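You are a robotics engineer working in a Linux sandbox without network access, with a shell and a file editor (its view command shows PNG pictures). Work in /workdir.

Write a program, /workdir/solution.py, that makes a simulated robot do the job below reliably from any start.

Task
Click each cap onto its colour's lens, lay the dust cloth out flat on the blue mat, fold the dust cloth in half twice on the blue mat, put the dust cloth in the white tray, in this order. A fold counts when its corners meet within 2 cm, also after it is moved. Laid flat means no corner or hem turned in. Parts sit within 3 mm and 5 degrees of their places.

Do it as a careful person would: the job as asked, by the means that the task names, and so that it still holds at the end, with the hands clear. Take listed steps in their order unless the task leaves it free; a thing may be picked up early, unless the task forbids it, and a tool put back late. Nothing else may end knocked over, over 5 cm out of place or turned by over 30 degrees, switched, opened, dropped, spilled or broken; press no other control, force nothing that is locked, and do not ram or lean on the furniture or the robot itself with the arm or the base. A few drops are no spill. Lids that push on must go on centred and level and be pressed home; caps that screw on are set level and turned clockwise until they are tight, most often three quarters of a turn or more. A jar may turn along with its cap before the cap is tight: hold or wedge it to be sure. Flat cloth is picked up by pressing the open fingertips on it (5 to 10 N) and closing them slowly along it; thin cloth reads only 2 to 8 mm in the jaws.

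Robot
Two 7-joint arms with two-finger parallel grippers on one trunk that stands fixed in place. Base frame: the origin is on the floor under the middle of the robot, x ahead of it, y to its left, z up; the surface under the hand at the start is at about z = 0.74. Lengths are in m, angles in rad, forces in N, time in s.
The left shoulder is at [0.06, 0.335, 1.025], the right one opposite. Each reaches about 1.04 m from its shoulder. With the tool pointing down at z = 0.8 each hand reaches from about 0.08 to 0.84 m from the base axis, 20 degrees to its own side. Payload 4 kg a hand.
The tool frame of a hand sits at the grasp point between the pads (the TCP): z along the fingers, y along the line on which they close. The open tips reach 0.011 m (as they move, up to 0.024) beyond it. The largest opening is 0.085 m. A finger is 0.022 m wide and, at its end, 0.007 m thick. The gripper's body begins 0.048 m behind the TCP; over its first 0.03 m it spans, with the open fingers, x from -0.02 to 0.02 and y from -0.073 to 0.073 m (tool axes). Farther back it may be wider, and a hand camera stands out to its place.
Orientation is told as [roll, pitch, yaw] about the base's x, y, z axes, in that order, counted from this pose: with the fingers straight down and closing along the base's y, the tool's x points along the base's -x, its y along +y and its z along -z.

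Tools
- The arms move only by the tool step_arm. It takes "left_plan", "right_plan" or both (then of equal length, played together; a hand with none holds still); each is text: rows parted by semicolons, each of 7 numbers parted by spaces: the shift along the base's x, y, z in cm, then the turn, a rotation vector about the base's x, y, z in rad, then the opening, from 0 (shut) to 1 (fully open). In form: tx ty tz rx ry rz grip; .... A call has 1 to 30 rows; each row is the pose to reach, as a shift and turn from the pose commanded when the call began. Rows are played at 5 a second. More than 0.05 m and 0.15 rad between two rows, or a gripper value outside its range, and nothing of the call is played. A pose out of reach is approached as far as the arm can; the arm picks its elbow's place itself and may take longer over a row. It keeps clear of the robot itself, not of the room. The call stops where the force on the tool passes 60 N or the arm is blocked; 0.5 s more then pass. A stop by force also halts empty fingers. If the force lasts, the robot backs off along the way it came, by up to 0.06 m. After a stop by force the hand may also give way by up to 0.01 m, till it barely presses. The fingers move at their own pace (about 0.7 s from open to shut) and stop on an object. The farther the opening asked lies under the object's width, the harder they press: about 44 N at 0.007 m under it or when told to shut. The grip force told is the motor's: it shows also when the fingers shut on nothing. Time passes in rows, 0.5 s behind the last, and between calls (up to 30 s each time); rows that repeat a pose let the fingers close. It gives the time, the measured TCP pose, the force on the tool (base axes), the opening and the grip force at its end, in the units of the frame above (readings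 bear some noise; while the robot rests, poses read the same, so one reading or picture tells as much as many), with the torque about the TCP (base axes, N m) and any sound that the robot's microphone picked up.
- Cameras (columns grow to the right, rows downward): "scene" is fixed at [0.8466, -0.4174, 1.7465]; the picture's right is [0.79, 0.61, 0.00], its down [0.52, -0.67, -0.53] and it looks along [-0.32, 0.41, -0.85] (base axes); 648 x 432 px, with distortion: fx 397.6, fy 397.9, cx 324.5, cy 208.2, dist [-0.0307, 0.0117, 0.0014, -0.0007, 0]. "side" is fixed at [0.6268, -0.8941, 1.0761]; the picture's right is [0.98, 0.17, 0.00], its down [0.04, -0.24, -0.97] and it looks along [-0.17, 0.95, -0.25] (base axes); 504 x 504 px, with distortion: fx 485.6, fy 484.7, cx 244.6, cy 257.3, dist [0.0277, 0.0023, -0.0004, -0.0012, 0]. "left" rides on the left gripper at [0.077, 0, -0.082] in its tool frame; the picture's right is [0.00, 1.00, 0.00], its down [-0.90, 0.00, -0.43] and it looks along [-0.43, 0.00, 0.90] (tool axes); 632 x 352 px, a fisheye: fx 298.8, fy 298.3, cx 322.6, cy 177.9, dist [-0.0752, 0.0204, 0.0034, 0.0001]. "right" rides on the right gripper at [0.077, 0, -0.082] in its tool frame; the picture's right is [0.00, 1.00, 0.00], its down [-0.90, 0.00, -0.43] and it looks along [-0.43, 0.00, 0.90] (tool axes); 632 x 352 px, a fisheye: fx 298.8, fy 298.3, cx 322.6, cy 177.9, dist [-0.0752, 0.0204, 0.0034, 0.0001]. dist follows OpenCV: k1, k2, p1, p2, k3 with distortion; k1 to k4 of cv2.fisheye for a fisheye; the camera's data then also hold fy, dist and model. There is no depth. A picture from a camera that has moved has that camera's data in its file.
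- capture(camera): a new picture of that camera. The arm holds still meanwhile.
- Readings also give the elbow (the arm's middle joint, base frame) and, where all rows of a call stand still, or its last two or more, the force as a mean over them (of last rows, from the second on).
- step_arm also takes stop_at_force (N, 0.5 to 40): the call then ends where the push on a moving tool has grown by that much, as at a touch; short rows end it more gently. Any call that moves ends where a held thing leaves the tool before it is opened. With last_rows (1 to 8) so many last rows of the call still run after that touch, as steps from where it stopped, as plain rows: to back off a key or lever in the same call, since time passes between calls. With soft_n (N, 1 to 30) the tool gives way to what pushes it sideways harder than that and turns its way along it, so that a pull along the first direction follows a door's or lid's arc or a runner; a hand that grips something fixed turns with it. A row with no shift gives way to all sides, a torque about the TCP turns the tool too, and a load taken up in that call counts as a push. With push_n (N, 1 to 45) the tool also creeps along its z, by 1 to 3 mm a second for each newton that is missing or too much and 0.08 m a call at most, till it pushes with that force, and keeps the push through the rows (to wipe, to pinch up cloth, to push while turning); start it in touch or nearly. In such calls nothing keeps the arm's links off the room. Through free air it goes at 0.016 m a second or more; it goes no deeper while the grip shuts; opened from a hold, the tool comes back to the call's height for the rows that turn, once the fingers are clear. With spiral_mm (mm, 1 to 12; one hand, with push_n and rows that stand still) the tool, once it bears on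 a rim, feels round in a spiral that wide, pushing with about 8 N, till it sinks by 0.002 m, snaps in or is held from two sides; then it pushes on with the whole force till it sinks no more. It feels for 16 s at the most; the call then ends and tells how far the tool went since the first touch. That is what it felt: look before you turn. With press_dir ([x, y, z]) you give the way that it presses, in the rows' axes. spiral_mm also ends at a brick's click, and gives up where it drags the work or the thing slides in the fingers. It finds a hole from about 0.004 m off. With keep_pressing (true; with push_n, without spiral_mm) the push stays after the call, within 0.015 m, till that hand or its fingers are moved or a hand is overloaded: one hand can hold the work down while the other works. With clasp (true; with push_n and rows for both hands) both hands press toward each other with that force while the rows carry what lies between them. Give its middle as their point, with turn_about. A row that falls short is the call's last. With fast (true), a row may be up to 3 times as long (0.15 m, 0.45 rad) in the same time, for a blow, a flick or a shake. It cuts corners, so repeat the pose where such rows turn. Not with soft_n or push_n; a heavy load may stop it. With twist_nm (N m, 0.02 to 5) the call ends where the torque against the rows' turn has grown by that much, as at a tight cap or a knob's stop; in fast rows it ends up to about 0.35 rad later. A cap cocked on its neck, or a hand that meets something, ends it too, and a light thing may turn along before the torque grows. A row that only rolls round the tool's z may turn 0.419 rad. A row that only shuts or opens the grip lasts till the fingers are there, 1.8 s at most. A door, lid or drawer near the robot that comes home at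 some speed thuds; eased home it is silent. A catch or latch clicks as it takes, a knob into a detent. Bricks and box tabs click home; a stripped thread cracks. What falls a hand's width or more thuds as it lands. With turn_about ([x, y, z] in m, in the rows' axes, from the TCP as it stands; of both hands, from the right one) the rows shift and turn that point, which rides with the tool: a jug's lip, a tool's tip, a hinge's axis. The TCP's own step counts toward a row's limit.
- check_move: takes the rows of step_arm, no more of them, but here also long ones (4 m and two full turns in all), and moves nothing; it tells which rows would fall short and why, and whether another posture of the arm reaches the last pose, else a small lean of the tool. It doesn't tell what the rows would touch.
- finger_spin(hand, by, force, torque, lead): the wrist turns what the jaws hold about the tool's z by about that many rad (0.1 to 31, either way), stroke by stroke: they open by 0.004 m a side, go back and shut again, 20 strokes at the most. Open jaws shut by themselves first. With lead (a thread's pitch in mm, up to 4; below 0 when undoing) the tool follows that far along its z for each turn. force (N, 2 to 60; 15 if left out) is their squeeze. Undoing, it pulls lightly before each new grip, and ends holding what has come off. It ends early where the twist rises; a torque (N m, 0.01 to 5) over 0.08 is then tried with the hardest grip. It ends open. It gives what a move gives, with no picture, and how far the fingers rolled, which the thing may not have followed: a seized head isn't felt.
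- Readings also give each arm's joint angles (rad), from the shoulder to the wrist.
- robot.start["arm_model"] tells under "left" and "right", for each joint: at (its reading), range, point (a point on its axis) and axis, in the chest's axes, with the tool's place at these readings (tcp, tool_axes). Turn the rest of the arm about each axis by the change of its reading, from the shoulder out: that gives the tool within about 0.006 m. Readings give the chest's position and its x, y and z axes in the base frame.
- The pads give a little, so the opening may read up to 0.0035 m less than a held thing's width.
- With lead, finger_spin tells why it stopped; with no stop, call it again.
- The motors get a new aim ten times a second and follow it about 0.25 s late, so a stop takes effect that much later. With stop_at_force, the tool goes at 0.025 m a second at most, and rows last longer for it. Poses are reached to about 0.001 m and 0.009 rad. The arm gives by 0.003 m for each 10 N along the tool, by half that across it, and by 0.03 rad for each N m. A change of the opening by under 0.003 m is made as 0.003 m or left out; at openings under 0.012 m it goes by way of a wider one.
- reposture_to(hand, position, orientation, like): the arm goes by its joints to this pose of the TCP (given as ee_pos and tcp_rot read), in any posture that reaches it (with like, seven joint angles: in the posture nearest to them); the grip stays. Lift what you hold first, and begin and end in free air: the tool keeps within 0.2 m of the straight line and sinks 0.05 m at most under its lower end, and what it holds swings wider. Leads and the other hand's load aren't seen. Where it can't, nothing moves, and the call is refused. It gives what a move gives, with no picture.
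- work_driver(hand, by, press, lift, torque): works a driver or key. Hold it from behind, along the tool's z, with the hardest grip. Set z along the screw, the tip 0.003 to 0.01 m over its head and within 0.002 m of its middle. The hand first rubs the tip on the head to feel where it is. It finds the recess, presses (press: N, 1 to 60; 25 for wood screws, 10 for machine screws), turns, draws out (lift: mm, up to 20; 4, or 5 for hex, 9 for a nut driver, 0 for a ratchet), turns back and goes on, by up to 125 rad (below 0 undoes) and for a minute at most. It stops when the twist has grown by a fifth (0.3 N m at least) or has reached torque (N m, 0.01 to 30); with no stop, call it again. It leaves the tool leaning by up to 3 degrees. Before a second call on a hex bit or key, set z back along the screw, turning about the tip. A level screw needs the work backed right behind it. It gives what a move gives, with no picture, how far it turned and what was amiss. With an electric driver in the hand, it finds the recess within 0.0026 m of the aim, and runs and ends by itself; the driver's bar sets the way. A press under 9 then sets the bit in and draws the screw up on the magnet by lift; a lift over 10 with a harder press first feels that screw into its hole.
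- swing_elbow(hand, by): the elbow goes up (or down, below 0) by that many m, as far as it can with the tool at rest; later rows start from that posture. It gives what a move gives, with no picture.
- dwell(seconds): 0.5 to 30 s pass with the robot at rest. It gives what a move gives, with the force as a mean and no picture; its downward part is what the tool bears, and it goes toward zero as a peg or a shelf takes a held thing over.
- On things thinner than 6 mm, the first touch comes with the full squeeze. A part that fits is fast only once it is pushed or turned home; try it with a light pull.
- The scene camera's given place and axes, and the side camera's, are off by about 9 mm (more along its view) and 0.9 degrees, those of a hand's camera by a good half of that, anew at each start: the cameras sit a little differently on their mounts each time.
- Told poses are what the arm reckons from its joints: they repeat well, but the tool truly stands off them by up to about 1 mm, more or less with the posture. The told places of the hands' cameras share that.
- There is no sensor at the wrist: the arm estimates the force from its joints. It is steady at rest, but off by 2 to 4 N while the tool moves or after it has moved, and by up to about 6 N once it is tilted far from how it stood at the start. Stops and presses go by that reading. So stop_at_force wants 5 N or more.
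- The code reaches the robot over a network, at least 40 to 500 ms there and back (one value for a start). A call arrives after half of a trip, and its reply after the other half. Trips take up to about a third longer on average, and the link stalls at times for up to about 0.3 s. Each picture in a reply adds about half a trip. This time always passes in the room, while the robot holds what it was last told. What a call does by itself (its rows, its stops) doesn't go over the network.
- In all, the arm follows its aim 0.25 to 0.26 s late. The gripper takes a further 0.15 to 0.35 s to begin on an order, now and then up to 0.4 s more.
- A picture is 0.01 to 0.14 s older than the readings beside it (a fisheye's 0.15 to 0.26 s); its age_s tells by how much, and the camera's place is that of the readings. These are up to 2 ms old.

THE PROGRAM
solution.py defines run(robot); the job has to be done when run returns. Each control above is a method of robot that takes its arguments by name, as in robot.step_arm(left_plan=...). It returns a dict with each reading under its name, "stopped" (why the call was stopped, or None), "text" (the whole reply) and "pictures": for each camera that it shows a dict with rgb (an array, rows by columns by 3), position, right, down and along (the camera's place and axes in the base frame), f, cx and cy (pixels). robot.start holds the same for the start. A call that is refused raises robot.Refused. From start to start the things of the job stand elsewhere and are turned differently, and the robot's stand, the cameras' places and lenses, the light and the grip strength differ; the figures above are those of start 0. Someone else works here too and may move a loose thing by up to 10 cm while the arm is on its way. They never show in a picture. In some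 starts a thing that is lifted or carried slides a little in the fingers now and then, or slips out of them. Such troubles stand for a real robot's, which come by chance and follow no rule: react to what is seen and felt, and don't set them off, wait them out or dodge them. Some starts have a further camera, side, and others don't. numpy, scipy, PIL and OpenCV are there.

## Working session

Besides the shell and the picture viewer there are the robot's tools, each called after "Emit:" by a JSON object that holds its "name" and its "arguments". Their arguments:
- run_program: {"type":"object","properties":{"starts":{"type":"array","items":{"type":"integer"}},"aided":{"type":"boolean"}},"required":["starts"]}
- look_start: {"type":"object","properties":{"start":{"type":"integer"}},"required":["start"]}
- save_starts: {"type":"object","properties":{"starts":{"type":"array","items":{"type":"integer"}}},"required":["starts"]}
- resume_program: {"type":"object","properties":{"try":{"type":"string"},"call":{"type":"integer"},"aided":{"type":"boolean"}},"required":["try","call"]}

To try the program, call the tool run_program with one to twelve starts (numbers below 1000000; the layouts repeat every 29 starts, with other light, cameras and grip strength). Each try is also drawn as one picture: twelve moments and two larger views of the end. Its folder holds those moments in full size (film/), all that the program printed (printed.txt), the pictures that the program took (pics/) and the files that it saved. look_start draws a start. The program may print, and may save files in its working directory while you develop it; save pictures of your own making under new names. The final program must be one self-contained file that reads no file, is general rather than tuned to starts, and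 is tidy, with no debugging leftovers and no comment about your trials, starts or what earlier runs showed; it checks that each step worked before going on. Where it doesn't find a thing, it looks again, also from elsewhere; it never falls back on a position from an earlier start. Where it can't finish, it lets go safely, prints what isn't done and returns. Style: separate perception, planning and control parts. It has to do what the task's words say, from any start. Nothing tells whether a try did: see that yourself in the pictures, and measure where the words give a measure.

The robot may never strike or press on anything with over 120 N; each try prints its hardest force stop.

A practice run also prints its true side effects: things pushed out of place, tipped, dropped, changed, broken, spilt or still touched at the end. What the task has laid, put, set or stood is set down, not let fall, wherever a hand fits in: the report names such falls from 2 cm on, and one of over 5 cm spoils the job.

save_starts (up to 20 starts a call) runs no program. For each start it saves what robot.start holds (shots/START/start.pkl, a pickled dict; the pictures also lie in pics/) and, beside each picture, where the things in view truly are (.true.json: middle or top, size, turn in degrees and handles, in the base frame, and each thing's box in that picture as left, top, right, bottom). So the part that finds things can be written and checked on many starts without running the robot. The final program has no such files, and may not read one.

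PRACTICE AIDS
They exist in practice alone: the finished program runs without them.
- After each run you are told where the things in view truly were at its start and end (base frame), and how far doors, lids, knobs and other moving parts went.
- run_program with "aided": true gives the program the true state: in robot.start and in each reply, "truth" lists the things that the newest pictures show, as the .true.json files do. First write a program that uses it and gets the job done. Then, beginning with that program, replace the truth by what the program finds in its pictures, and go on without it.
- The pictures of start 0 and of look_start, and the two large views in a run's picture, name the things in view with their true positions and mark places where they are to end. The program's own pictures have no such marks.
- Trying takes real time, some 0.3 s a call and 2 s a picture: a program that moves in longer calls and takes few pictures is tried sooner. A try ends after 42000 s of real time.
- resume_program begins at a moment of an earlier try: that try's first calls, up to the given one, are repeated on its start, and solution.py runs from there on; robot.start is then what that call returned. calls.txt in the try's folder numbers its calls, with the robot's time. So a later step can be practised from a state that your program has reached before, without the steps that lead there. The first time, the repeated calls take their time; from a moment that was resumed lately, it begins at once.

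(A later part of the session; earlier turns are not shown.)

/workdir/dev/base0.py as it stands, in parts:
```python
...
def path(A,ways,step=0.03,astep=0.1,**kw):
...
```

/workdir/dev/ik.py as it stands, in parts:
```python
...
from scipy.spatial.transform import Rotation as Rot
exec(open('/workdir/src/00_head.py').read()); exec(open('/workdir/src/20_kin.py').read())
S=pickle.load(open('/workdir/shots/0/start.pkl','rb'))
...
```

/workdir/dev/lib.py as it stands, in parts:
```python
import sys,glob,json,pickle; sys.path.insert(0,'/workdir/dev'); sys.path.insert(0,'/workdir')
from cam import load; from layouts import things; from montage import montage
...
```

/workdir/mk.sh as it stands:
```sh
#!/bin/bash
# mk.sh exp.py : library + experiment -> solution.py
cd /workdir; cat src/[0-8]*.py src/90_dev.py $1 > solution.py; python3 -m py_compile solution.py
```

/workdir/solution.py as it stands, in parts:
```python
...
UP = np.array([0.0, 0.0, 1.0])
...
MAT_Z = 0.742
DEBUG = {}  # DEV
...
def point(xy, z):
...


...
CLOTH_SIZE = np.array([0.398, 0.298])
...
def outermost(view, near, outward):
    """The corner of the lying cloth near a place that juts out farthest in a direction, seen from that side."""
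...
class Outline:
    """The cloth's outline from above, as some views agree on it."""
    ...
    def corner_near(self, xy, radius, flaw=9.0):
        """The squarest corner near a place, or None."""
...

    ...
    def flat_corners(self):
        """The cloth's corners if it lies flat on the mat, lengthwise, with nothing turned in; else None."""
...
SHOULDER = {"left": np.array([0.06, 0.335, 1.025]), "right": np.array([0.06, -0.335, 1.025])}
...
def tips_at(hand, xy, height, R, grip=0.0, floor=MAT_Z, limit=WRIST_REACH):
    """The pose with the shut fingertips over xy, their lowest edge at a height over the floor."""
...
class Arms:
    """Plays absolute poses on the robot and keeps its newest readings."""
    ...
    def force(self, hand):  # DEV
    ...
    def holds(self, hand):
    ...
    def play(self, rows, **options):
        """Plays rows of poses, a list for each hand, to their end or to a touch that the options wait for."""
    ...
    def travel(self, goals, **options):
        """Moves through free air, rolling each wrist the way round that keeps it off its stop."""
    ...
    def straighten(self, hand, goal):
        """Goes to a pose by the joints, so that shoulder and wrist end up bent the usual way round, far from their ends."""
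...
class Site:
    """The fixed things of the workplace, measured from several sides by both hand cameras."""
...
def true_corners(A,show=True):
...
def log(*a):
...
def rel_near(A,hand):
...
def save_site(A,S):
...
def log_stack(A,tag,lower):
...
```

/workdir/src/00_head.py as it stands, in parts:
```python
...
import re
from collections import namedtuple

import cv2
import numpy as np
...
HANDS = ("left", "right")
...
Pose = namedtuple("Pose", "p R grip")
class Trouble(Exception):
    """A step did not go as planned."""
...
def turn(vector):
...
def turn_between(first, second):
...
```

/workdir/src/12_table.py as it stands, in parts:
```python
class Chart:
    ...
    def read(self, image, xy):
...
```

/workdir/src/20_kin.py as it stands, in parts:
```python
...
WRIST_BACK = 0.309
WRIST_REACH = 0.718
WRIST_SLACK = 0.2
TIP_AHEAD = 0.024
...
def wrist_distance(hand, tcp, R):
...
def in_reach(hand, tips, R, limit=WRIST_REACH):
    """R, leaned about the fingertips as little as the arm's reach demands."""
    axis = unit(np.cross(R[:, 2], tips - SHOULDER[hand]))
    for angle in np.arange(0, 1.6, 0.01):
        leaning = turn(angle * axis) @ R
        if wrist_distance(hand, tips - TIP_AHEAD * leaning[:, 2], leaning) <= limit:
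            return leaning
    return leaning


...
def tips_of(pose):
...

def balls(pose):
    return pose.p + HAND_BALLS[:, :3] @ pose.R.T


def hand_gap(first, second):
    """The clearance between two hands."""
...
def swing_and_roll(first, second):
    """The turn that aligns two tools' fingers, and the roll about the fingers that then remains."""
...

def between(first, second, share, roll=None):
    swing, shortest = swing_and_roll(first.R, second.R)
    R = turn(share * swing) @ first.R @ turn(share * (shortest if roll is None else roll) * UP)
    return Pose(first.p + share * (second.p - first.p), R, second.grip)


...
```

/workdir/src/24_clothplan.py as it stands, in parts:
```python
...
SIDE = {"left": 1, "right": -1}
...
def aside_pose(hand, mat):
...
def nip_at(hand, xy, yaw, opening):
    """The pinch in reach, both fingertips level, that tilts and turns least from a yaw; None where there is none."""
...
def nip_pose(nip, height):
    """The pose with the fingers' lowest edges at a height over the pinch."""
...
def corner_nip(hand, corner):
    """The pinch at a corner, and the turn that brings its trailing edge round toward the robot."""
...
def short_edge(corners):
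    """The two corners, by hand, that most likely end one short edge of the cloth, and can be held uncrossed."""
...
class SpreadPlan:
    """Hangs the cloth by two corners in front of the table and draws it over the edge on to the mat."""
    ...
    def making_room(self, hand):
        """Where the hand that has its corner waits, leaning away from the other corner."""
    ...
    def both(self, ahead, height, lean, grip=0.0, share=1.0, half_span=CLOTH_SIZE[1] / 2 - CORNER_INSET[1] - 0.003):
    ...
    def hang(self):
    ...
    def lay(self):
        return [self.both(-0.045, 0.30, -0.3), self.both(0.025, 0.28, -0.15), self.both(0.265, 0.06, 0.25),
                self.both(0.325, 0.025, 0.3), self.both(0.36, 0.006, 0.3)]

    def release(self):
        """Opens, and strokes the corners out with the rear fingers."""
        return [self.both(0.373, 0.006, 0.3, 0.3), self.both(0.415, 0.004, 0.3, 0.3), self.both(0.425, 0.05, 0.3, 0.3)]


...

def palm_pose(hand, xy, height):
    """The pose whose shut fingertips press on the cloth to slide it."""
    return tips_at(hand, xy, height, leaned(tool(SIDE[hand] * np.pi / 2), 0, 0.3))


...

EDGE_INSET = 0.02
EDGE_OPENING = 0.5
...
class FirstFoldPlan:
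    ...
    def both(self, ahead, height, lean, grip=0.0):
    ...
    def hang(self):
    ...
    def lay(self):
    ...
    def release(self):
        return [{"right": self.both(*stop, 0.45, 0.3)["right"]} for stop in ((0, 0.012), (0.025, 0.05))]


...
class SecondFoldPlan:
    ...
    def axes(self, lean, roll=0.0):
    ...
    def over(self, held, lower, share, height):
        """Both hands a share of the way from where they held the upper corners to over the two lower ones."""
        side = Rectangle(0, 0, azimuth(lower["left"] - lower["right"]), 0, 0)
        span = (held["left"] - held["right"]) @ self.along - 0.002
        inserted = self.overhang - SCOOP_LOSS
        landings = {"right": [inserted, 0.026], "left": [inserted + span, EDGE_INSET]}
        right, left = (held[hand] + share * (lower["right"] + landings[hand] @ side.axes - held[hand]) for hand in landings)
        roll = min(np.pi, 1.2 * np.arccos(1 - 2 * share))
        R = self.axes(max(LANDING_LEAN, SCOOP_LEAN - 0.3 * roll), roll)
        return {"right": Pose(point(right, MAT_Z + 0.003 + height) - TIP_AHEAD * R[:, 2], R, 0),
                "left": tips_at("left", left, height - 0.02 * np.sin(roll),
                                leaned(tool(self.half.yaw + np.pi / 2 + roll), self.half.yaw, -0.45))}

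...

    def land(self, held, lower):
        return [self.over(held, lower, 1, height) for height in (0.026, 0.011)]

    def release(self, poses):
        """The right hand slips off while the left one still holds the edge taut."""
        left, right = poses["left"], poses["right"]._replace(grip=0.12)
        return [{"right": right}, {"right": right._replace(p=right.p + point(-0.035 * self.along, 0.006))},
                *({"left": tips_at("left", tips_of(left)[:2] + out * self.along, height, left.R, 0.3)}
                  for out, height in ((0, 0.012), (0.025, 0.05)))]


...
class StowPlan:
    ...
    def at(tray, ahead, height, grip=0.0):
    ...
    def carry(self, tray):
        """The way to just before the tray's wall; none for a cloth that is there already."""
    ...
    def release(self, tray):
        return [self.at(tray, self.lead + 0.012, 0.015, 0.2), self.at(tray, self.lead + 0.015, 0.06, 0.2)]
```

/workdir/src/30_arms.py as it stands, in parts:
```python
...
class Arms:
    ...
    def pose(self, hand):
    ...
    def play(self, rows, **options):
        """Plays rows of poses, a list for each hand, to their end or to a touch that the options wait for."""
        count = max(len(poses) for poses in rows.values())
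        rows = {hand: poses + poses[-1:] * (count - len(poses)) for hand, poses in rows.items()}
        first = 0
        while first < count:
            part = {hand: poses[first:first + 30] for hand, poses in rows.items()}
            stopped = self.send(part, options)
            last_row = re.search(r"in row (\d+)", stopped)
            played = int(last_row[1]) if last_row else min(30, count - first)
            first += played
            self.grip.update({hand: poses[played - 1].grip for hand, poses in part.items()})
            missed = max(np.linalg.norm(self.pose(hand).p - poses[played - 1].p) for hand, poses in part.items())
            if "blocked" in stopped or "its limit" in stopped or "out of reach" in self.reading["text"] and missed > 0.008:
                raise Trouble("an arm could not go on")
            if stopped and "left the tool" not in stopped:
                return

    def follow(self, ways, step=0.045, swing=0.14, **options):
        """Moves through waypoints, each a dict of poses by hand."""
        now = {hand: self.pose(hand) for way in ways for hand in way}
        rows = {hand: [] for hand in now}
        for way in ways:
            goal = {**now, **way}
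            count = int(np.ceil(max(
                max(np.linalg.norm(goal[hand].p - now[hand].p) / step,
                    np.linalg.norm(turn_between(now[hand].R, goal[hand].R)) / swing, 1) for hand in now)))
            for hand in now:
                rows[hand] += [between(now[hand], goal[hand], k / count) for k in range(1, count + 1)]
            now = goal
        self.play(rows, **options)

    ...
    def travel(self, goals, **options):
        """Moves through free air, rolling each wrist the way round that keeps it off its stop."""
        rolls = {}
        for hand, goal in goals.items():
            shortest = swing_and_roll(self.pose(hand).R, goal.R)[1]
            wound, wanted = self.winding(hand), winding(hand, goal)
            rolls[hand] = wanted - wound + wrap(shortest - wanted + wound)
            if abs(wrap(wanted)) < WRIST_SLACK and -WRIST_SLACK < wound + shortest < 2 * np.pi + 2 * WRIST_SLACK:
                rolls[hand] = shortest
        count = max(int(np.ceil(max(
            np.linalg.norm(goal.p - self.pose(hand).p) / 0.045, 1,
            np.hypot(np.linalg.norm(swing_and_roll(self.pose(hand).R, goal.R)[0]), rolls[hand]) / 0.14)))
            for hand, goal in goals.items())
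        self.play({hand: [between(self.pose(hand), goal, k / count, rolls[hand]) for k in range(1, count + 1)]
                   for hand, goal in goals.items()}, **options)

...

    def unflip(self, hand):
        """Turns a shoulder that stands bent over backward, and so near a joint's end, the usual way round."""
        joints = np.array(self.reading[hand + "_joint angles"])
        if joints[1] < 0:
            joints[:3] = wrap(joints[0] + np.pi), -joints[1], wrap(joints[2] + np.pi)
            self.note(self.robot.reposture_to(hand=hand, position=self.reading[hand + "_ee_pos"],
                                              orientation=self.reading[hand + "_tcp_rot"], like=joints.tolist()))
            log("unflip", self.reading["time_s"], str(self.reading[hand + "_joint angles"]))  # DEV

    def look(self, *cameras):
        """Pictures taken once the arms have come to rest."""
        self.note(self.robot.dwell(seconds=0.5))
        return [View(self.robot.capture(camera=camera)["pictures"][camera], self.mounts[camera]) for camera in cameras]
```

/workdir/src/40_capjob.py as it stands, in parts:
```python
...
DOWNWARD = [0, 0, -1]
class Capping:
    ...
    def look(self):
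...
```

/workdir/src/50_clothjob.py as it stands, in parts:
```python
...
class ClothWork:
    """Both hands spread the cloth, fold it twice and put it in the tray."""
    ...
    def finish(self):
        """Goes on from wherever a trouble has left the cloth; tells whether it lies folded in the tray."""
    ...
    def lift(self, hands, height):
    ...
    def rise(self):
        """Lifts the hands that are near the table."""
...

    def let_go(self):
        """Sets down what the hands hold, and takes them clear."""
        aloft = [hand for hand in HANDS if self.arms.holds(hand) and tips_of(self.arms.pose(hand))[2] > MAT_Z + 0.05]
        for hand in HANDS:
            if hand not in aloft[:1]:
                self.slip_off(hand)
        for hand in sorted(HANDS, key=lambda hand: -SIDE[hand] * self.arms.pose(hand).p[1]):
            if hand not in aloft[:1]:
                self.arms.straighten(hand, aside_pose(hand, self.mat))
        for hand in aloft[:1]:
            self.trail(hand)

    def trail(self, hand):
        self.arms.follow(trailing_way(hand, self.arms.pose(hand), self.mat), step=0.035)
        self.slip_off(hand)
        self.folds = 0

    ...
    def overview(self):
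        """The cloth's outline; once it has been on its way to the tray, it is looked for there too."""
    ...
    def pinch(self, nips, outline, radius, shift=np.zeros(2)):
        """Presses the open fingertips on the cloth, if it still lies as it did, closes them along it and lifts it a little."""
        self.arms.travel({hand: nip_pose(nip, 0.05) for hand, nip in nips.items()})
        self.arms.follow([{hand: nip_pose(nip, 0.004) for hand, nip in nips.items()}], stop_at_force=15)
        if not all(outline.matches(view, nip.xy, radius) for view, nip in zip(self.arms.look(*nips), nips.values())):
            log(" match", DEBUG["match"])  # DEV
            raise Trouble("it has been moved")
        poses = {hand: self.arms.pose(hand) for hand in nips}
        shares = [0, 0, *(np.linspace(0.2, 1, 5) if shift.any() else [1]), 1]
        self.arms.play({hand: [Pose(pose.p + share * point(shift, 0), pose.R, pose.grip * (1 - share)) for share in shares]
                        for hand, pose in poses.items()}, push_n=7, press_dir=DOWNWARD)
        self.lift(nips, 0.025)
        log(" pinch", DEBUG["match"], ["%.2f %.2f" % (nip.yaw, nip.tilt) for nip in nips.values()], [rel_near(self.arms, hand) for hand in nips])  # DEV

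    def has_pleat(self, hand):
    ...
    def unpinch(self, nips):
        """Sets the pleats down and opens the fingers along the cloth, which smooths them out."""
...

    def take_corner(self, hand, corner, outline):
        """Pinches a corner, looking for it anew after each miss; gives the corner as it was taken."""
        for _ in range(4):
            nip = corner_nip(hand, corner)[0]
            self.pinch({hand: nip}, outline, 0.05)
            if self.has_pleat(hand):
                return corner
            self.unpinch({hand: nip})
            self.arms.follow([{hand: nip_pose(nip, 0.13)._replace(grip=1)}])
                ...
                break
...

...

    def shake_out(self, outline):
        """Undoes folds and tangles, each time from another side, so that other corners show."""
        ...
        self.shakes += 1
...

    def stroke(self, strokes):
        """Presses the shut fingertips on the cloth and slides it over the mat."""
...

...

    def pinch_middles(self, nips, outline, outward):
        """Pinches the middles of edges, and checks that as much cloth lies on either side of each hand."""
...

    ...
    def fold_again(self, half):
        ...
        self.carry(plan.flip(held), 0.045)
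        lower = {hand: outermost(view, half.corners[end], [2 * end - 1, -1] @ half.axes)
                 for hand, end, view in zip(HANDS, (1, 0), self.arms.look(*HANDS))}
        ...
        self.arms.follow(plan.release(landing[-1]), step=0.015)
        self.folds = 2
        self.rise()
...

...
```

View /workdir/v/m1.png

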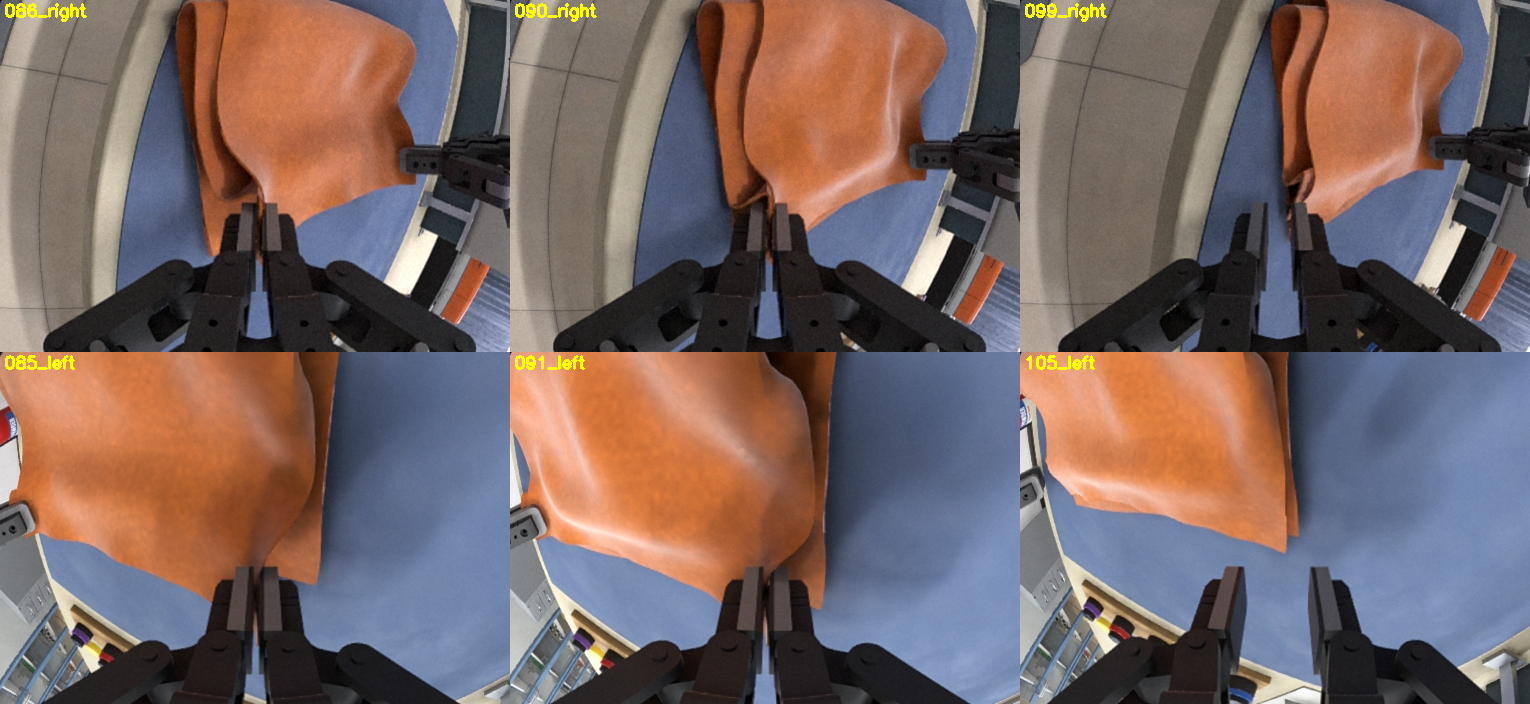

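```bash
cd /workdir && python3 - <<'E'
def sub(p,pairs):
    s=open(p).read()
    for a,b in pairs:
        assert s.count(a)==1,(p,s.count(a),a)
        s=s.replace(a,b)
    open(p,'w').write(s)
sub('src/00_head.py',[('from collections import namedtuple\n','from collections import namedtuple\nfrom contextlib import suppress\n')])
sub('src/20_kin.py',[
('WRIST_REACH = 0.718\n','WRIST_NEAREST, WRIST_REACH, WRIST_FARTHEST = 0.252, 0.718, 0.731\n'),
('''    for angle in np.arange(0, 1.6, 0.01):
        leaning = turn(angle * axis) @ R
        if wrist_distance(hand, tips - TIP_AHEAD * leaning[:, 2], leaning) <= limit:
            return leaning
    return leaning
''','''    for angle in np.arange(0, 1.6, 0.01) * np.sign(wrist_distance(hand, tips - TIP_AHEAD * R[:, 2], R) - 0.5):
        leaning = turn(angle * axis) @ R
        if WRIST_NEAREST <= wrist_distance(hand, tips - TIP_AHEAD * leaning[:, 2], leaning) <= limit:
            break
    return leaning
'''),
('''def balls(pose):''','''def reachable(hand, pose):
    """A pose, leaned about the fingertips where the arm could not take it otherwise."""
    R = in_reach(hand, tips_of(pose), pose.R, WRIST_FARTHEST)
    return Pose(tips_of(pose) - TIP_AHEAD * R[:, 2], R, pose.grip)


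def balls(pose):'''),
('''def between(first''','''def rows_between(first, second, step, roll=None):
    """How many rows a move takes, so that none goes farther than a step or turns too much."""
    swing, shortest = swing_and_roll(first.R, second.R)
    angle = np.hypot(np.linalg.norm(swing), shortest if roll is None else roll)
    return int(np.ceil(max(np.linalg.norm(second.p - first.p) / step, angle / 0.14, 1)))


def between(first'''),
])
sub('src/30_arms.py',[
('''        first = 0
        while first < count:
            part = {hand: poses[first:first + 30] for hand, poses in rows.items()}
''','''        gaps = [hand_gap(*(rows[hand][k] if hand in rows else self.pose(hand) for hand in HANDS)) for k in range(count)]
        if min(gaps) < min(0, hand_gap(*map(self.pose, HANDS)) - 0.002):
            raise Trouble("the hands would meet")
        first = 0
        while True:
            part = {hand: poses[first:first + 30] for hand, poses in rows.items()}
'''),
('''            first += played
''',''),
('''            if stopped and "left the tool" not in stopped:
                return
''','''            if first + played == count or stopped and "left the tool" not in stopped:
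                return
            first += max(played - 1, 1)
'''),
('''    def follow(self, ways, step=0.045, swing=0.14, **options):
        """Moves through waypoints, each a dict of poses by hand."""
''','''    def follow(self, ways, step=0.045, **options):
        """Moves through waypoints, each a dict of poses by hand. A shut hand opens before it moves on."""
'''),
('''            goal = {**now, **way}
            count = int(np.ceil(max(
                max(np.linalg.norm(goal[hand].p - now[hand].p) / step,
                    np.linalg.norm(turn_between(now[hand].R, goal[hand].R)) / swing, 1) for hand in now)))
            for hand in now:
''','''            goal = {**now, **{hand: reachable(hand, pose) for hand, pose in way.items()}}
            opens = any(now[hand].grip == 0 < goal[hand].grip for hand in now)
            count = max(rows_between(now[hand], goal[hand], step) for hand in now)
            for hand in now:
                rows[hand] += [now[hand]._replace(grip=goal[hand].grip)] * opens
'''),
('''        rolls = {}
''','''        goals, rolls = {hand: reachable(hand, goal) for hand, goal in goals.items()}, {}
'''),
('''        count = max(int(np.ceil(max(
            np.linalg.norm(goal.p - self.pose(hand).p) / 0.045, 1,
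            np.hypot(np.linalg.norm(swing_and_roll(self.pose(hand).R, goal.R)[0]), rolls[hand]) / 0.14)))
            for hand, goal in goals.items())
''','''        count = max(rows_between(self.pose(hand), goal, 0.045, rolls[hand]) for hand, goal in goals.items())
'''),
])
s=open('src/30_arms.py').read(); a=s.index('    def unflip'); b=s.index('    def look'); open('src/30_arms.py','w').write(s[:a]+s[b:])
E
grep -n "swing=\|unflip" src/*.py; cat src/40_capjob.py src/22_capplan.py
```

```text
# ---------------------------------------------------------------------------
# Control: the caps
# ---------------------------------------------------------------------------

DOWNWARD = [0, 0, -1]


class Capping:
    """The right hand puts each cap on its lens."""

    hand = "right"

    def __init__(self, arms, site):
        self.arms, self.mat = arms, site.mats[self.hand]
        front, side = self.mat.x - self.mat.length / 2, self.mat.y - self.mat.width / 2
        chart = Chart((front - 0.03, side - 0.4), (front + 0.44, side + 0.03), 0.002)
        views = site.views[self.hand][1:]
        self.lenses = find_lenses(views, chart, self.mat)
        if len(self.lenses) < len(CAP_COLOURS):
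            site.visit({self.hand: search_poses(self.mat, (front + 0.1, side - 0.05))[:3]})
            self.lenses = {**find_lenses(site.views[self.hand][-3:], chart, self.mat), **self.lenses}
        if not self.lenses:
            raise Trouble("the lenses are not in sight")
        lenses = list(self.lenses.values())
        self.caps = {colour: cap for colour in CAP_COLOURS if (cap := agreed_cap(views, colour, lenses))}
        self.obstacles = Obstacles(chart, clutter(views, chart) & (chart.xy[..., 0] > front), lenses, self.caps.values())
        self.carry_z = max(lens.top for lens in lenses) + 0.018

    def cap_all(self):
        """Gives the colours that are left undone."""
        return [colour for colour in CAP_COLOURS if colour not in self.lenses or not self.cap(colour)]

    def cap(self, colour):
        for _ in range(8):
            try:
                self.put_on(colour, self.pick(colour))
                return True
            except Trouble as trouble:
                print(f"{colour} cap: {trouble}")
                self.rise()
        return False

    def move(self, pose, **options):
        return self.arms.follow([{self.hand: pose}], **options)

    def set_grip(self, grip):
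        self.move(self.arms.pose(self.hand)._replace(grip=grip))

    def look(self):
        return self.arms.look(self.hand)[0]

    def rise(self):
        now = self.arms.pose(self.hand)
        self.move(now._replace(p=point(now.p, max(now.p[2], self.carry_z + TIP_AHEAD + 0.003))))

    def yaw_for(self, colour, pose_at):
        others = [cap for name, cap in self.caps.items() if name != colour]
        return best_yaw(self.hand, pose_at, lambda *shape: self.obstacles.clearance(*shape, others),
                        self.arms.winding(self.hand))

    def search(self, colour):
        """Looks from above, and from several places, for a cap that is not where it was."""
        self.rise()
        near = self.caps.pop(colour).xy if colour in self.caps else self.lenses[colour].xy
        poses = search_poses(self.mat, near)
        poses[:2] = sorted(poses[:2], key=lambda pose: abs(winding(self.hand, pose) - self.arms.winding(self.hand)))
        for pose in poses:
            self.arms.travel({self.hand: pose})
            view = self.look()
            self.caps.update({name: found[0] for name in [*self.caps, colour]
                              if (found := find_caps(view, name, self.lenses.values()))})
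            if colour in self.caps:
                return
        raise Trouble("it is not in sight")

    def pick(self, colour):
        """Takes a cap from the table; gives the middle of its underside in the tool frame."""
        if colour not in self.caps:
            self.search(colour)
        cap = self.caps[colour]
        grip, middle = cap_grip(cap), point(cap.xy, TABLE_Z)
        yaw = self.yaw_for(colour, lambda yaw: cap_pose(middle, yaw, grip))
        log(colour, cap, DEBUG["yaw"])  # DEV
        self.arms.travel({self.hand: cap_pose(point(cap.xy, self.carry_z), yaw, grip)})
        offset = self.grasp(colour, middle, yaw)
        if offset is None:
            self.search(colour)
            raise Trouble("it was not between the fingers")
        self.rise()
        return offset

    def grasp(self, colour, middle, yaw):
        """Lowers the open fingers round a cap and shuts them if it is still there."""
        cap = self.caps[colour]
        down = cap_pose(middle, yaw, 2 * cap.radius / FULL_OPENING)._replace(grip=cap_grip(cap))
        self.move(down._replace(p=down.p + 0.025 * UP))
        self.move(down, stop_at_force=8)
        middle = middle + max(0, self.arms.pose(self.hand).p[2] - down.p[2] - 0.001) * UP
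        there = cap_near(self.look(), colour, middle, cap.radius)
        log(" grasp", middle, there, DEBUG.get("held"))  # DEV
        if there is None or np.linalg.norm(there - middle) > 0.005:
            return None
        self.set_grip(0)
        there = cap_near(self.look(), colour, middle, cap.radius)
        if there is None or abs(self.arms.width(self.hand) - 2 * cap.radius) > 0.004:
            self.set_grip(down.grip)
            return None
        pose = self.arms.pose(self.hand)
        return (there - pose.p) @ pose.R

    def put_on(self, colour, offset):
        """Carries the held cap to its lens and clicks it on."""
        lens, cap = self.lenses[colour], self.caps[colour]
        grip = cap_grip(cap)
        R = tool(self.yaw_for(colour, lambda yaw: cap_pose(point(lens.xy, lens.top + 0.015), yaw, grip)), CAP_TILT)
        above = point(lens.xy, self.carry_z)
        self.arms.travel({self.hand: Pose(above - R @ offset, R, 0)})
        there = cap_near(self.look(), colour, above, cap.radius)
        log(" carry", DEBUG["yaw"], "slid", there is not None and there - above, DEBUG["held"], self.arms.width(self.hand))  # DEV
        if self.arms.width(self.hand) < cap.radius:
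            self.search(colour)
            raise Trouble("it left the fingers on the way")
        if there is None or np.linalg.norm(there - above) > 0.0035:
            self.put_back(colour, offset)
            raise Trouble("it has slid in the fingers")
        snaps = self.arms.snaps
        if not self.seat(lens, R, offset):
            self.put_back(colour, offset)
            raise Trouble("it did not find its seat")
        self.set_grip(grip)
        self.rise()
        if self.arms.snaps == snaps:
            self.press_home(colour)
        seat = cap_seat(self.look(), colour, lens)
        log(" seat", self.arms.snaps - snaps, seat, DEBUG["seat"], true_cap(self.arms, colour))  # DEV
        if seat == "home" or seat == "proud" and self.arms.snaps > snaps:
            del self.caps[colour]
        elif seat == "proud":
            self.take_off(colour)
            raise Trouble("it sat askew")
        else:
            self.search(colour)
            raise Trouble("it is not on its lens")

    def seat(self, lens, R, offset):
        """Feels for the barrel with the held cap; tells whether the cap has sunk over it."""
        for _ in range(2):
            self.move(Pose(point(lens.xy, lens.top + 0.003) - R @ offset, R, 0))
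            self.arms.play({self.hand: [self.arms.pose(self.hand)] * 12}, push_n=14, press_dir=DOWNWARD, spiral_mm=5)
            depth = lens.top - (self.arms.pose(self.hand).p + R @ offset)[2]
            log(" push depth %.4f" % depth, self.arms.force(self.hand)[2], [l[-28:] for l in self.arms.reading["text"].splitlines() if "went since" in l], str(self.arms.reading["stopped"])[30:75])  # DEV
            if depth > 0.005:
                return True
        return False

    def put_back(self, colour, offset):
        """Sets the held cap down where it was first taken from, which levels it again."""
        self.rise()
        middle, grip = point(self.caps[colour].xy, TABLE_Z), cap_grip(self.caps[colour])
        R = tool(self.yaw_for(colour, lambda yaw: cap_pose(middle, yaw, grip)), CAP_TILT)
        self.arms.travel({self.hand: Pose(point(middle, self.carry_z) - R @ offset, R, 0)})
        self.move(Pose(middle + 0.025 * UP - R @ offset, R, 0))
        self.move(Pose(middle - 0.004 * UP - R @ offset, R, 0), stop_at_force=8)
        self.set_grip(grip)
        self.search(colour)

    def take_off(self, colour):
        """Lifts a cap that sits askew off its lens and sets it down."""
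        lens, grip = self.lenses[colour], cap_grip(self.caps[colour])
        middle = point(lens.xy, lens.shoulder + 0.004)
        pose = cap_pose(middle, self.yaw_for(colour, lambda yaw: cap_pose(middle + 0.025 * UP, yaw, grip)), grip)
        self.arms.travel({self.hand: pose._replace(p=pose.p + 0.04 * UP)})
        self.move(pose, stop_at_force=8)
        self.set_grip(0)
        self.put_back(colour, (middle - pose.p) @ pose.R)

    def press_home(self, colour):
        """Presses on a cap with the shut fingertips, harder each time, till it snaps."""
        lens, snaps = self.lenses[colour], self.arms.snaps
        top = point(lens.xy, lens.shoulder + CAP_HEIGHT + 0.002)
        yaw = self.yaw_for(colour, lambda yaw: pressing_pose(top + 0.015 * UP, yaw))
        self.set_grip(0)
        self.arms.travel({self.hand: pressing_pose(top + 0.015 * UP, yaw)})
        self.move(pressing_pose(top - 0.01 * UP, yaw), stop_at_force=8)
        self.arms.play({self.hand: [self.arms.pose(self.hand)] * 10}, push_n=45, press_dir=DOWNWARD, keep_pressing=True)
        log(" press", self.arms.snaps - snaps, self.arms.force(self.hand) / 1000, self.arms.pose(self.hand).p - top)  # DEV
        if self.arms.snaps == snaps:
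            now = self.arms.pose(self.hand)
            self.arms.follow([{self.hand: now._replace(p=now.p - 0.0035 * UP)}], step=0.001)
            log(" more", self.arms.snaps - snaps, self.arms.force(self.hand) / 1000, self.arms.pose(self.hand).p - top)  # DEV
        self.move(pressing_pose(top + 0.02 * UP, yaw))
        self.move(cap_pose(top + 0.025 * UP, yaw, 1))


# ---------------------------------------------------------------------------
# Planning: how to hold a cap
# ---------------------------------------------------------------------------

CAP_TILT = 0.25
CAP_PLAY = 0.007


class Obstacles:
    """What stands on the table besides the caps: low clutter, the lenses, and tall things behind them."""

    def __init__(self, chart, cluttered, lenses, caps):
        self.chart, self.lenses = chart, lenses
        for cap in caps:
            cluttered = cluttered & (np.linalg.norm(chart.xy - cap.xy, axis=2) > cap.radius + 0.005)
        behind = chart.xy[..., 0] > max(lens.x for lens in lenses) + 0.065
        self.to_low = ndimage.distance_transform_edt(~cluttered) * chart.cell
        self.to_tall = ndimage.distance_transform_edt(~(cluttered & behind)) * chart.cell

    def clearance(self, middles, radii, caps):
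        """The least clearance of some balls from these things and some caps."""
        xy = middles[:, :2]
        charted = np.clip(xy, self.chart.xy[0, 0], self.chart.xy[-1, -1])
        sides = [(self.chart.read(self.to_low, charted), TABLE_Z + 0.035),
                 (self.chart.read(self.to_tall, charted), TABLE_Z + 0.26)]
        sides += [(np.linalg.norm(xy - lens.xy, axis=1) - lens.band, lens.top + 0.004) for lens in self.lenses]
        sides += [(np.linalg.norm(xy - cap.xy, axis=1) - cap.radius, TABLE_Z + 0.02) for cap in caps]
        return min((np.hypot(side.clip(0), (middles[:, 2] - top).clip(0)) - radii).min() for side, top in sides)


def finger_balls(grip):
    """Balls (x, y, z, radius) in the tool frame round the fingers at an opening."""
    half = grip * FULL_OPENING / 2
    pads = [[x, half + 0.004, z, 0.005] for x in (-0.007, 0, 0.007) for z in (0.017, 0.005)]
    one = np.array(pads + [[0, half + 0.008, -0.01, 0.012], [0, half + 0.014, -0.03, 0.016]])
    return np.vstack([one, one * [1, -1, 1, 1]])


def cap_pose(middle, yaw, grip):
    """The pose in which the fingers hold a cap whose underside is at this point."""
    R = tool(yaw, CAP_TILT)
    lowest = FINGER_HALF_WIDTH * np.sin(CAP_TILT) + 0.001
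    return Pose(middle + lowest * UP - tip_ahead(grip) * R[:, 2], R, grip)


def cap_grip(cap):
    return 2 * (cap.radius + CAP_PLAY) / FULL_OPENING


def pressing_pose(top, yaw):
    """The pose with the shut fingertips flat on a point."""
    return Pose(top + TIP_AHEAD * UP, tool(yaw), 0)


def best_yaw(hand, pose_at, clearance, wound):
    """The yaw whose pose keeps the hand clear and in reach, and rolls the wrist little from a winding."""
    def merit(yaw):
        pose = pose_at(yaw)
        shape = np.vstack([finger_balls(pose.grip), HAND_BALLS[3:]])
        roll = winding(hand, pose)
        reach = WRIST_REACH - wrist_distance(hand, point(pose.p, TABLE_Z + 0.1), pose.R)
        room = clearance(pose.p + shape[:, :3] @ pose.R.T, shape[:, 3])
        return (min(room, 0.008) + 5 * min(reach, 0) + 0.05 * min(abs(wrap(roll)) - 0.45, 0)
                - 0.001 * abs(roll - wound))

    yaw = max(np.arange(-np.pi, np.pi, 0.1), key=merit)
    DEBUG["yaw"] = "yaw %.1f merit %.0f" % (yaw, 1000 * merit(yaw))  # DEV
    return yaw
```

```bash
cd /workdir && cat > dev/edit.py <<'E'
def sub(p,pairs):
    p='/workdir/src/'+p; s=open(p).read()
    for a,b in pairs:
        assert s.count(a)==1,(p,s.count(a),a)
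        s=s.replace(a,b)
    open(p,'w').write(s)
def swap(p,first,until,new):
    """replace from the text `first` up to (not including) `until`"""
    p='/workdir/src/'+p; s=open(p).read(); assert s.count(first)==1,(s.count(first),first)
    a=s.index(first); b=s.index(until,a+1) if until else len(s); open(p,'w').write(s[:a]+new+s[b:])
E
python3 - <<'E'
import sys; sys.path.insert(0,'/workdir/dev')
from edit import *
sub('40_capjob.py',[('''            self.arms.follow([{self.hand: now._replace(p=now.p - 0.0035 * UP)}], step=0.001)
''','''            with suppress(Trouble):
                self.move(now._replace(p=now.p - 0.0035 * UP), step=0.001)
'''),
('''                print(f"{colour} cap: {trouble}")
                self.rise()
''','''                print(f"{colour} cap: {trouble}")
                log("TROUBLE", colour, trouble)  # DEV
                with suppress(Trouble):
                    self.rise()
''')])
swap('24_clothplan.py','def palm_pose','EDGE_INSET = 0.02','''def stroke(hand, start, end):
    """The shut fingertips' places at the two ends of a slide."""
    nip = nip_at(hand, max(start, end, key=lambda xy: np.linalg.norm(xy - SHOULDER[hand][:2])), np.pi, 0)
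    if nip is None:
        raise Trouble("a corner is out of reach")
    return [nip._replace(xy=xy, tilt=min(nip.tilt, -0.3)) for xy in (start, end)]


def unrolling_stroke(hand, sheet):
    """The stroke that draws a far corner of the lying cloth inward, so that what is turned under there rolls out."""
    return stroke(hand, *(sheet.middle + ([sheet.length / 2, sheet.width / 2] - np.array(inset)) * [1, SIDE[hand]] @ sheet.axes
                          for inset in ((0.055, 0.045), (0.11, 0.085))))


def stretching_strokes(sheet, outline, mat):
    """Strokes that draw the two far corners out till the cloth lies taut."""
    near, far = ({hand: outline.border[np.argmax(outline.border @ ([end, SIDE[hand]] @ sheet.axes))] for hand in HANDS}
                 for end in (-1, 1))
    x = min(max(xy[0] for xy in near.values()) + CLOTH_SIZE[0] + 0.008, mat.x + mat.length / 2 - 0.012)
    y = np.mean([xy[1] for xy in (*near.values(), *far.values())])
    insets = {hand: np.array([0.01, SIDE[hand] * 0.014]) @ sheet.axes for hand in HANDS}
    return {hand: stroke(hand, far[hand] - insets[hand], [x, y + SIDE[hand] * (CLOTH_SIZE[1] / 2 + 0.005)] - insets[hand])
            for hand in HANDS}


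''')
sub('24_clothplan.py',[
('''self.both(0.325, 0.025, 0.3), self.both(0.36, 0.006, 0.3)]''','''self.both(0.335, 0.025, 0.3), self.both(0.375, 0.006, 0.3)]'''),
('''        return [self.both(0.373, 0.006, 0.3, 0.3), self.both(0.415, 0.004, 0.3, 0.3), self.both(0.425, 0.05, 0.3, 0.3)]''',
 '''        return [self.both(0.42, 0.004, 0.3, 0.3), self.both(0.43, 0.05, 0.3, 0.3)]'''),
('''"right": [inserted, 0.026], "left": [inserted + span, EDGE_INSET]}''','''"right": [inserted, 0.02], "left": [inserted + span, 0.023]}'''),
('''    def land(self, held, lower):
        return [self.over(held, lower, 1, height) for height in (0.026, 0.011)]

''',''),
('''        return [{"right": right}, {"right": right._replace(p=right.p + point(-0.035 * self.along, 0.006))},
                *({"left": tips_at("left", tips_of(left)[:2] + out * self.along, height, left.R, 0.3)}
                  for out, height in ((0, 0.012), (0.025, 0.05)))]''',
'''        return [{"right": right._replace(p=right.p + point(-0.035 * self.along, 0.006))},
                {"left": tips_at("left", tips_of(left)[:2] + 0.025 * self.along, 0.05, left.R, 0.3)}]'''),
('''        return [{"right": self.both(*stop, 0.45, 0.3)["right"]} for stop in ((0, 0.012), (0.025, 0.05))]''',
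 '''        return [{"right": self.both(0.025, 0.05, 0.45, 0.3)["right"]}]'''),
('''        return [self.at(tray, self.lead + 0.012, 0.015, 0.2), self.at(tray, self.lead + 0.015, 0.06, 0.2)]''',
 '''        return [self.at(tray, self.lead + 0.015, 0.06, 0.2)]'''),
])
swap('50_clothjob.py','    def let_go(self):','    def trail(self','''    def let_go(self):
        """Sets down what the hands hold, and takes them clear, as far as each of these moves succeeds."""
        aloft = [hand for hand in HANDS if self.arms.holds(hand) and tips_of(self.arms.pose(hand))[2] > MAT_Z + 0.05][:1]
        others = sorted((hand for hand in HANDS if hand not in aloft), key=lambda hand: -SIDE[hand] * self.arms.pose(hand).p[1])
        for move, hands in ((self.slip_off, others), (self.step_aside, others), (self.trail, aloft)):
            for hand in hands:
                with suppress(Trouble):
                    move(hand)

    def step_aside(self, hand):
        self.arms.straighten(hand, aside_pose(hand, self.mat))

''')
swap('50_clothjob.py','    def take_corner(self','    def shake_out','''    def take_corner(self, hand, corner):
        """Looks at a corner from close by and pinches it, anew after each miss; gives the corner as it was taken."""
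        nip = corner_nip(hand, corner)[0]
        for _ in range(4):
            self.arms.travel({hand: nip_pose(nip, 0.14)._replace(grip=1)})
            outline = Outline(self.arms.look(hand), self.mat)
            was = corner.xy  # DEV
            corner = outline.corner_near(corner.xy, 0.04)
            if corner is None or corner_nip(hand, corner) is None:
                raise Trouble("a corner is not where it was")
            k = true_corners(self.arms, 0); log(" corner", hand, "%.2f" % corner.flaw, "moved", corner.xy - was, "err", k is not None and min(corner.xy - k[:, :2], key=np.linalg.norm))  # DEV
            nip = corner_nip(hand, corner)[0]
            self.pinch({hand: nip}, outline, 0.05)
            if self.has_pleat(hand):
                return corner
            self.unpinch({hand: nip})
        raise Trouble("the fingers got no hold of a corner")

    def spread(self, corners):
        self.spreads += 1
        if hand_gap(self.arms.pose("left"), nip_pose(corner_nip("right", corners["right"])[0], 0.14)) < 0.1:
            self.arms.travel({"left": aside_pose("left", self.mat)})
        corners["right"] = self.take_corner("right", corners["right"])
        self.arms.follow([{"right": SpreadPlan(corners, self.mat).making_room("right")}])
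        corners["left"] = self.take_corner("left", corners["left"])
        plan = SpreadPlan(corners, self.mat)
        self.carry(plan.hang(), 0.04)
        self.arms.follow(plan.lay(), step=0.025)
        log(" laid", [rel_near(self.arms, hand) for hand in HANDS])  # DEV
        self.arms.follow(plan.release(), step=0.012)

''')
swap('50_clothjob.py','    def stroke(self','    def pinch_middles','''    def slide(self, strokes):
        """Presses the shut fingertips on the cloth and slides it over the mat."""
        self.arms.travel({hand: nip_pose(start, 0.05) for hand, (start, _) in strokes.items()})
        self.arms.follow([{hand: nip_pose(start, 0.004) for hand, (start, _) in strokes.items()}])
        self.arms.play({hand: [between(nip_pose(start, 0.004), nip_pose(end, 0.004), share) for share in (0, 0, *np.linspace(0, 1, 11))]
                        for hand, (start, end) in strokes.items()}, push_n=6, press_dir=DOWNWARD)
        log(" slide", [(a.xy, b.xy - a.xy) for a, b in strokes.values()])  # DEV
        self.lift(strokes, 0.03)

    def smooth(self, outline, unroll):
        """Draws the cloth taut; with unroll, it first rolls out the far corners that do not show."""
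        sheet = outline.sheet(CLOTH_SIZE)
        for hand, xy in zip(HANDS, sheet.corners[[2, 1]]):
            if unroll and outline.corner_near(xy, 0.025, 0.55) is None:
                self.slide({hand: unrolling_stroke(hand, sheet)})
                outline = self.overview()
        self.slide(stretching_strokes(sheet, outline, self.mat))

    def lay_flat(self):
        """Works on the cloth till it lies flat; gives its outline and its corners."""
        smoothed = 0
        for _ in range(10):
            outline = self.overview()
            corners = outline.flat_corners()
            log("flat?", corners is not None, DEBUG["flat"], "area %.3f" % (outline.area / CLOTH_SIZE.prod()))  # DEV
            if corners is not None and (smoothed or not self.spreads):
                self.folds = self.spreads = 0
                return outline, corners
            smoothed = smoothed + 1 if outline.area > 0.9 * CLOTH_SIZE.prod() and smoothed < 3 else 0
            if smoothed:
                self.smooth(outline, smoothed > 1)
            elif self.folds == 0 and self.spreads < 4 and (corners := short_edge(outline.corners())):
                log("spread", DEBUG["pairs"][:3], [k.xy for k in corners.values()])  # DEV
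                self.spread(corners)
            else:
                self.shake_out(outline)
        raise Trouble("it does not lie flat")

''')
swap('50_clothjob.py','        lower = {hand: outermost','        self.folds = 2','''        lower = dict(zip(HANDS, half.corners[[1, 0]]))
        for height in (0.026, 0.011):
            lower = {hand: outermost(view, lower[hand], [SIDE[hand], -1] @ half.axes) for hand, view in zip(HANDS, self.arms.look(*HANDS))}
            log(" lower moved", [(lower[hand] - half.corners[end]) @ half.axes.T for hand, end in zip(HANDS, (1, 0))]); log_stack(self.arms, "seen", lower)  # DEV
            landing = plan.over(held, lower, 1, height)
            self.arms.follow([landing], step=0.015)
        log_stack(self.arms, "landed", lower)  # DEV
        self.arms.follow(plan.release(landing), step=0.015)
''')
sub('50_clothjob.py',[('''        poses = {hand: self.arms.pose(hand) for hand in nips}
''','''        poses = {hand: self.arms.pose(hand) for hand in nips}
        bias = [self.arms.force(hand)[2] for hand in nips]  # DEV
'''),
('''        self.lift(nips, 0.025)
        log(" pinch", DEBUG["match"],''','''        bias += [self.arms.force(hand)[2] for hand in nips]  # DEV
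        self.lift(nips, 0.025)
        log(" pinch", DEBUG["match"], np.array(bias) / 1000,''')])
E
cat > exp/a2.py <<'E'
CLOTH_TRIES=2
def run(robot):
    try:
        A=Arms(robot); S=Site(A); save_site(A,S); W=ClothWork(A,S)
        log('DONE',W.finish())
    except Exception as e:
        import traceback; log('CRASH',traceback.format_exc()[-600:])
E
./mk.sh exp/a2.py && python3 -m pyflakes solution.py 2>/dev/null | head; sed -n '/def release/,/^$/p' src/24_clothplan.py
```

```text
    def release(self):
        """Opens, and strokes the corners out with the rear fingers."""
        return [self.both(0.42, 0.004, 0.3, 0.3), self.both(0.43, 0.05, 0.3, 0.3)]

    def release(self):
        return [{"right": self.both(0.025, 0.05, 0.45, 0.3)["right"]}]

    def release(self, poses):
        """The right hand slips off while the left one still holds the edge taut."""
        left, right = poses["left"], poses["right"]._replace(grip=0.12)
        return [{"right": right._replace(p=right.p + point(-0.035 * self.along, 0.006))},
                {"left": tips_at("left", tips_of(left)[:2] + 0.025 * self.along, 0.05, left.R, 0.3)}]

    def release(self, tray):
        return [self.at(tray, self.lead + 0.015, 0.06, 0.2)]
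```

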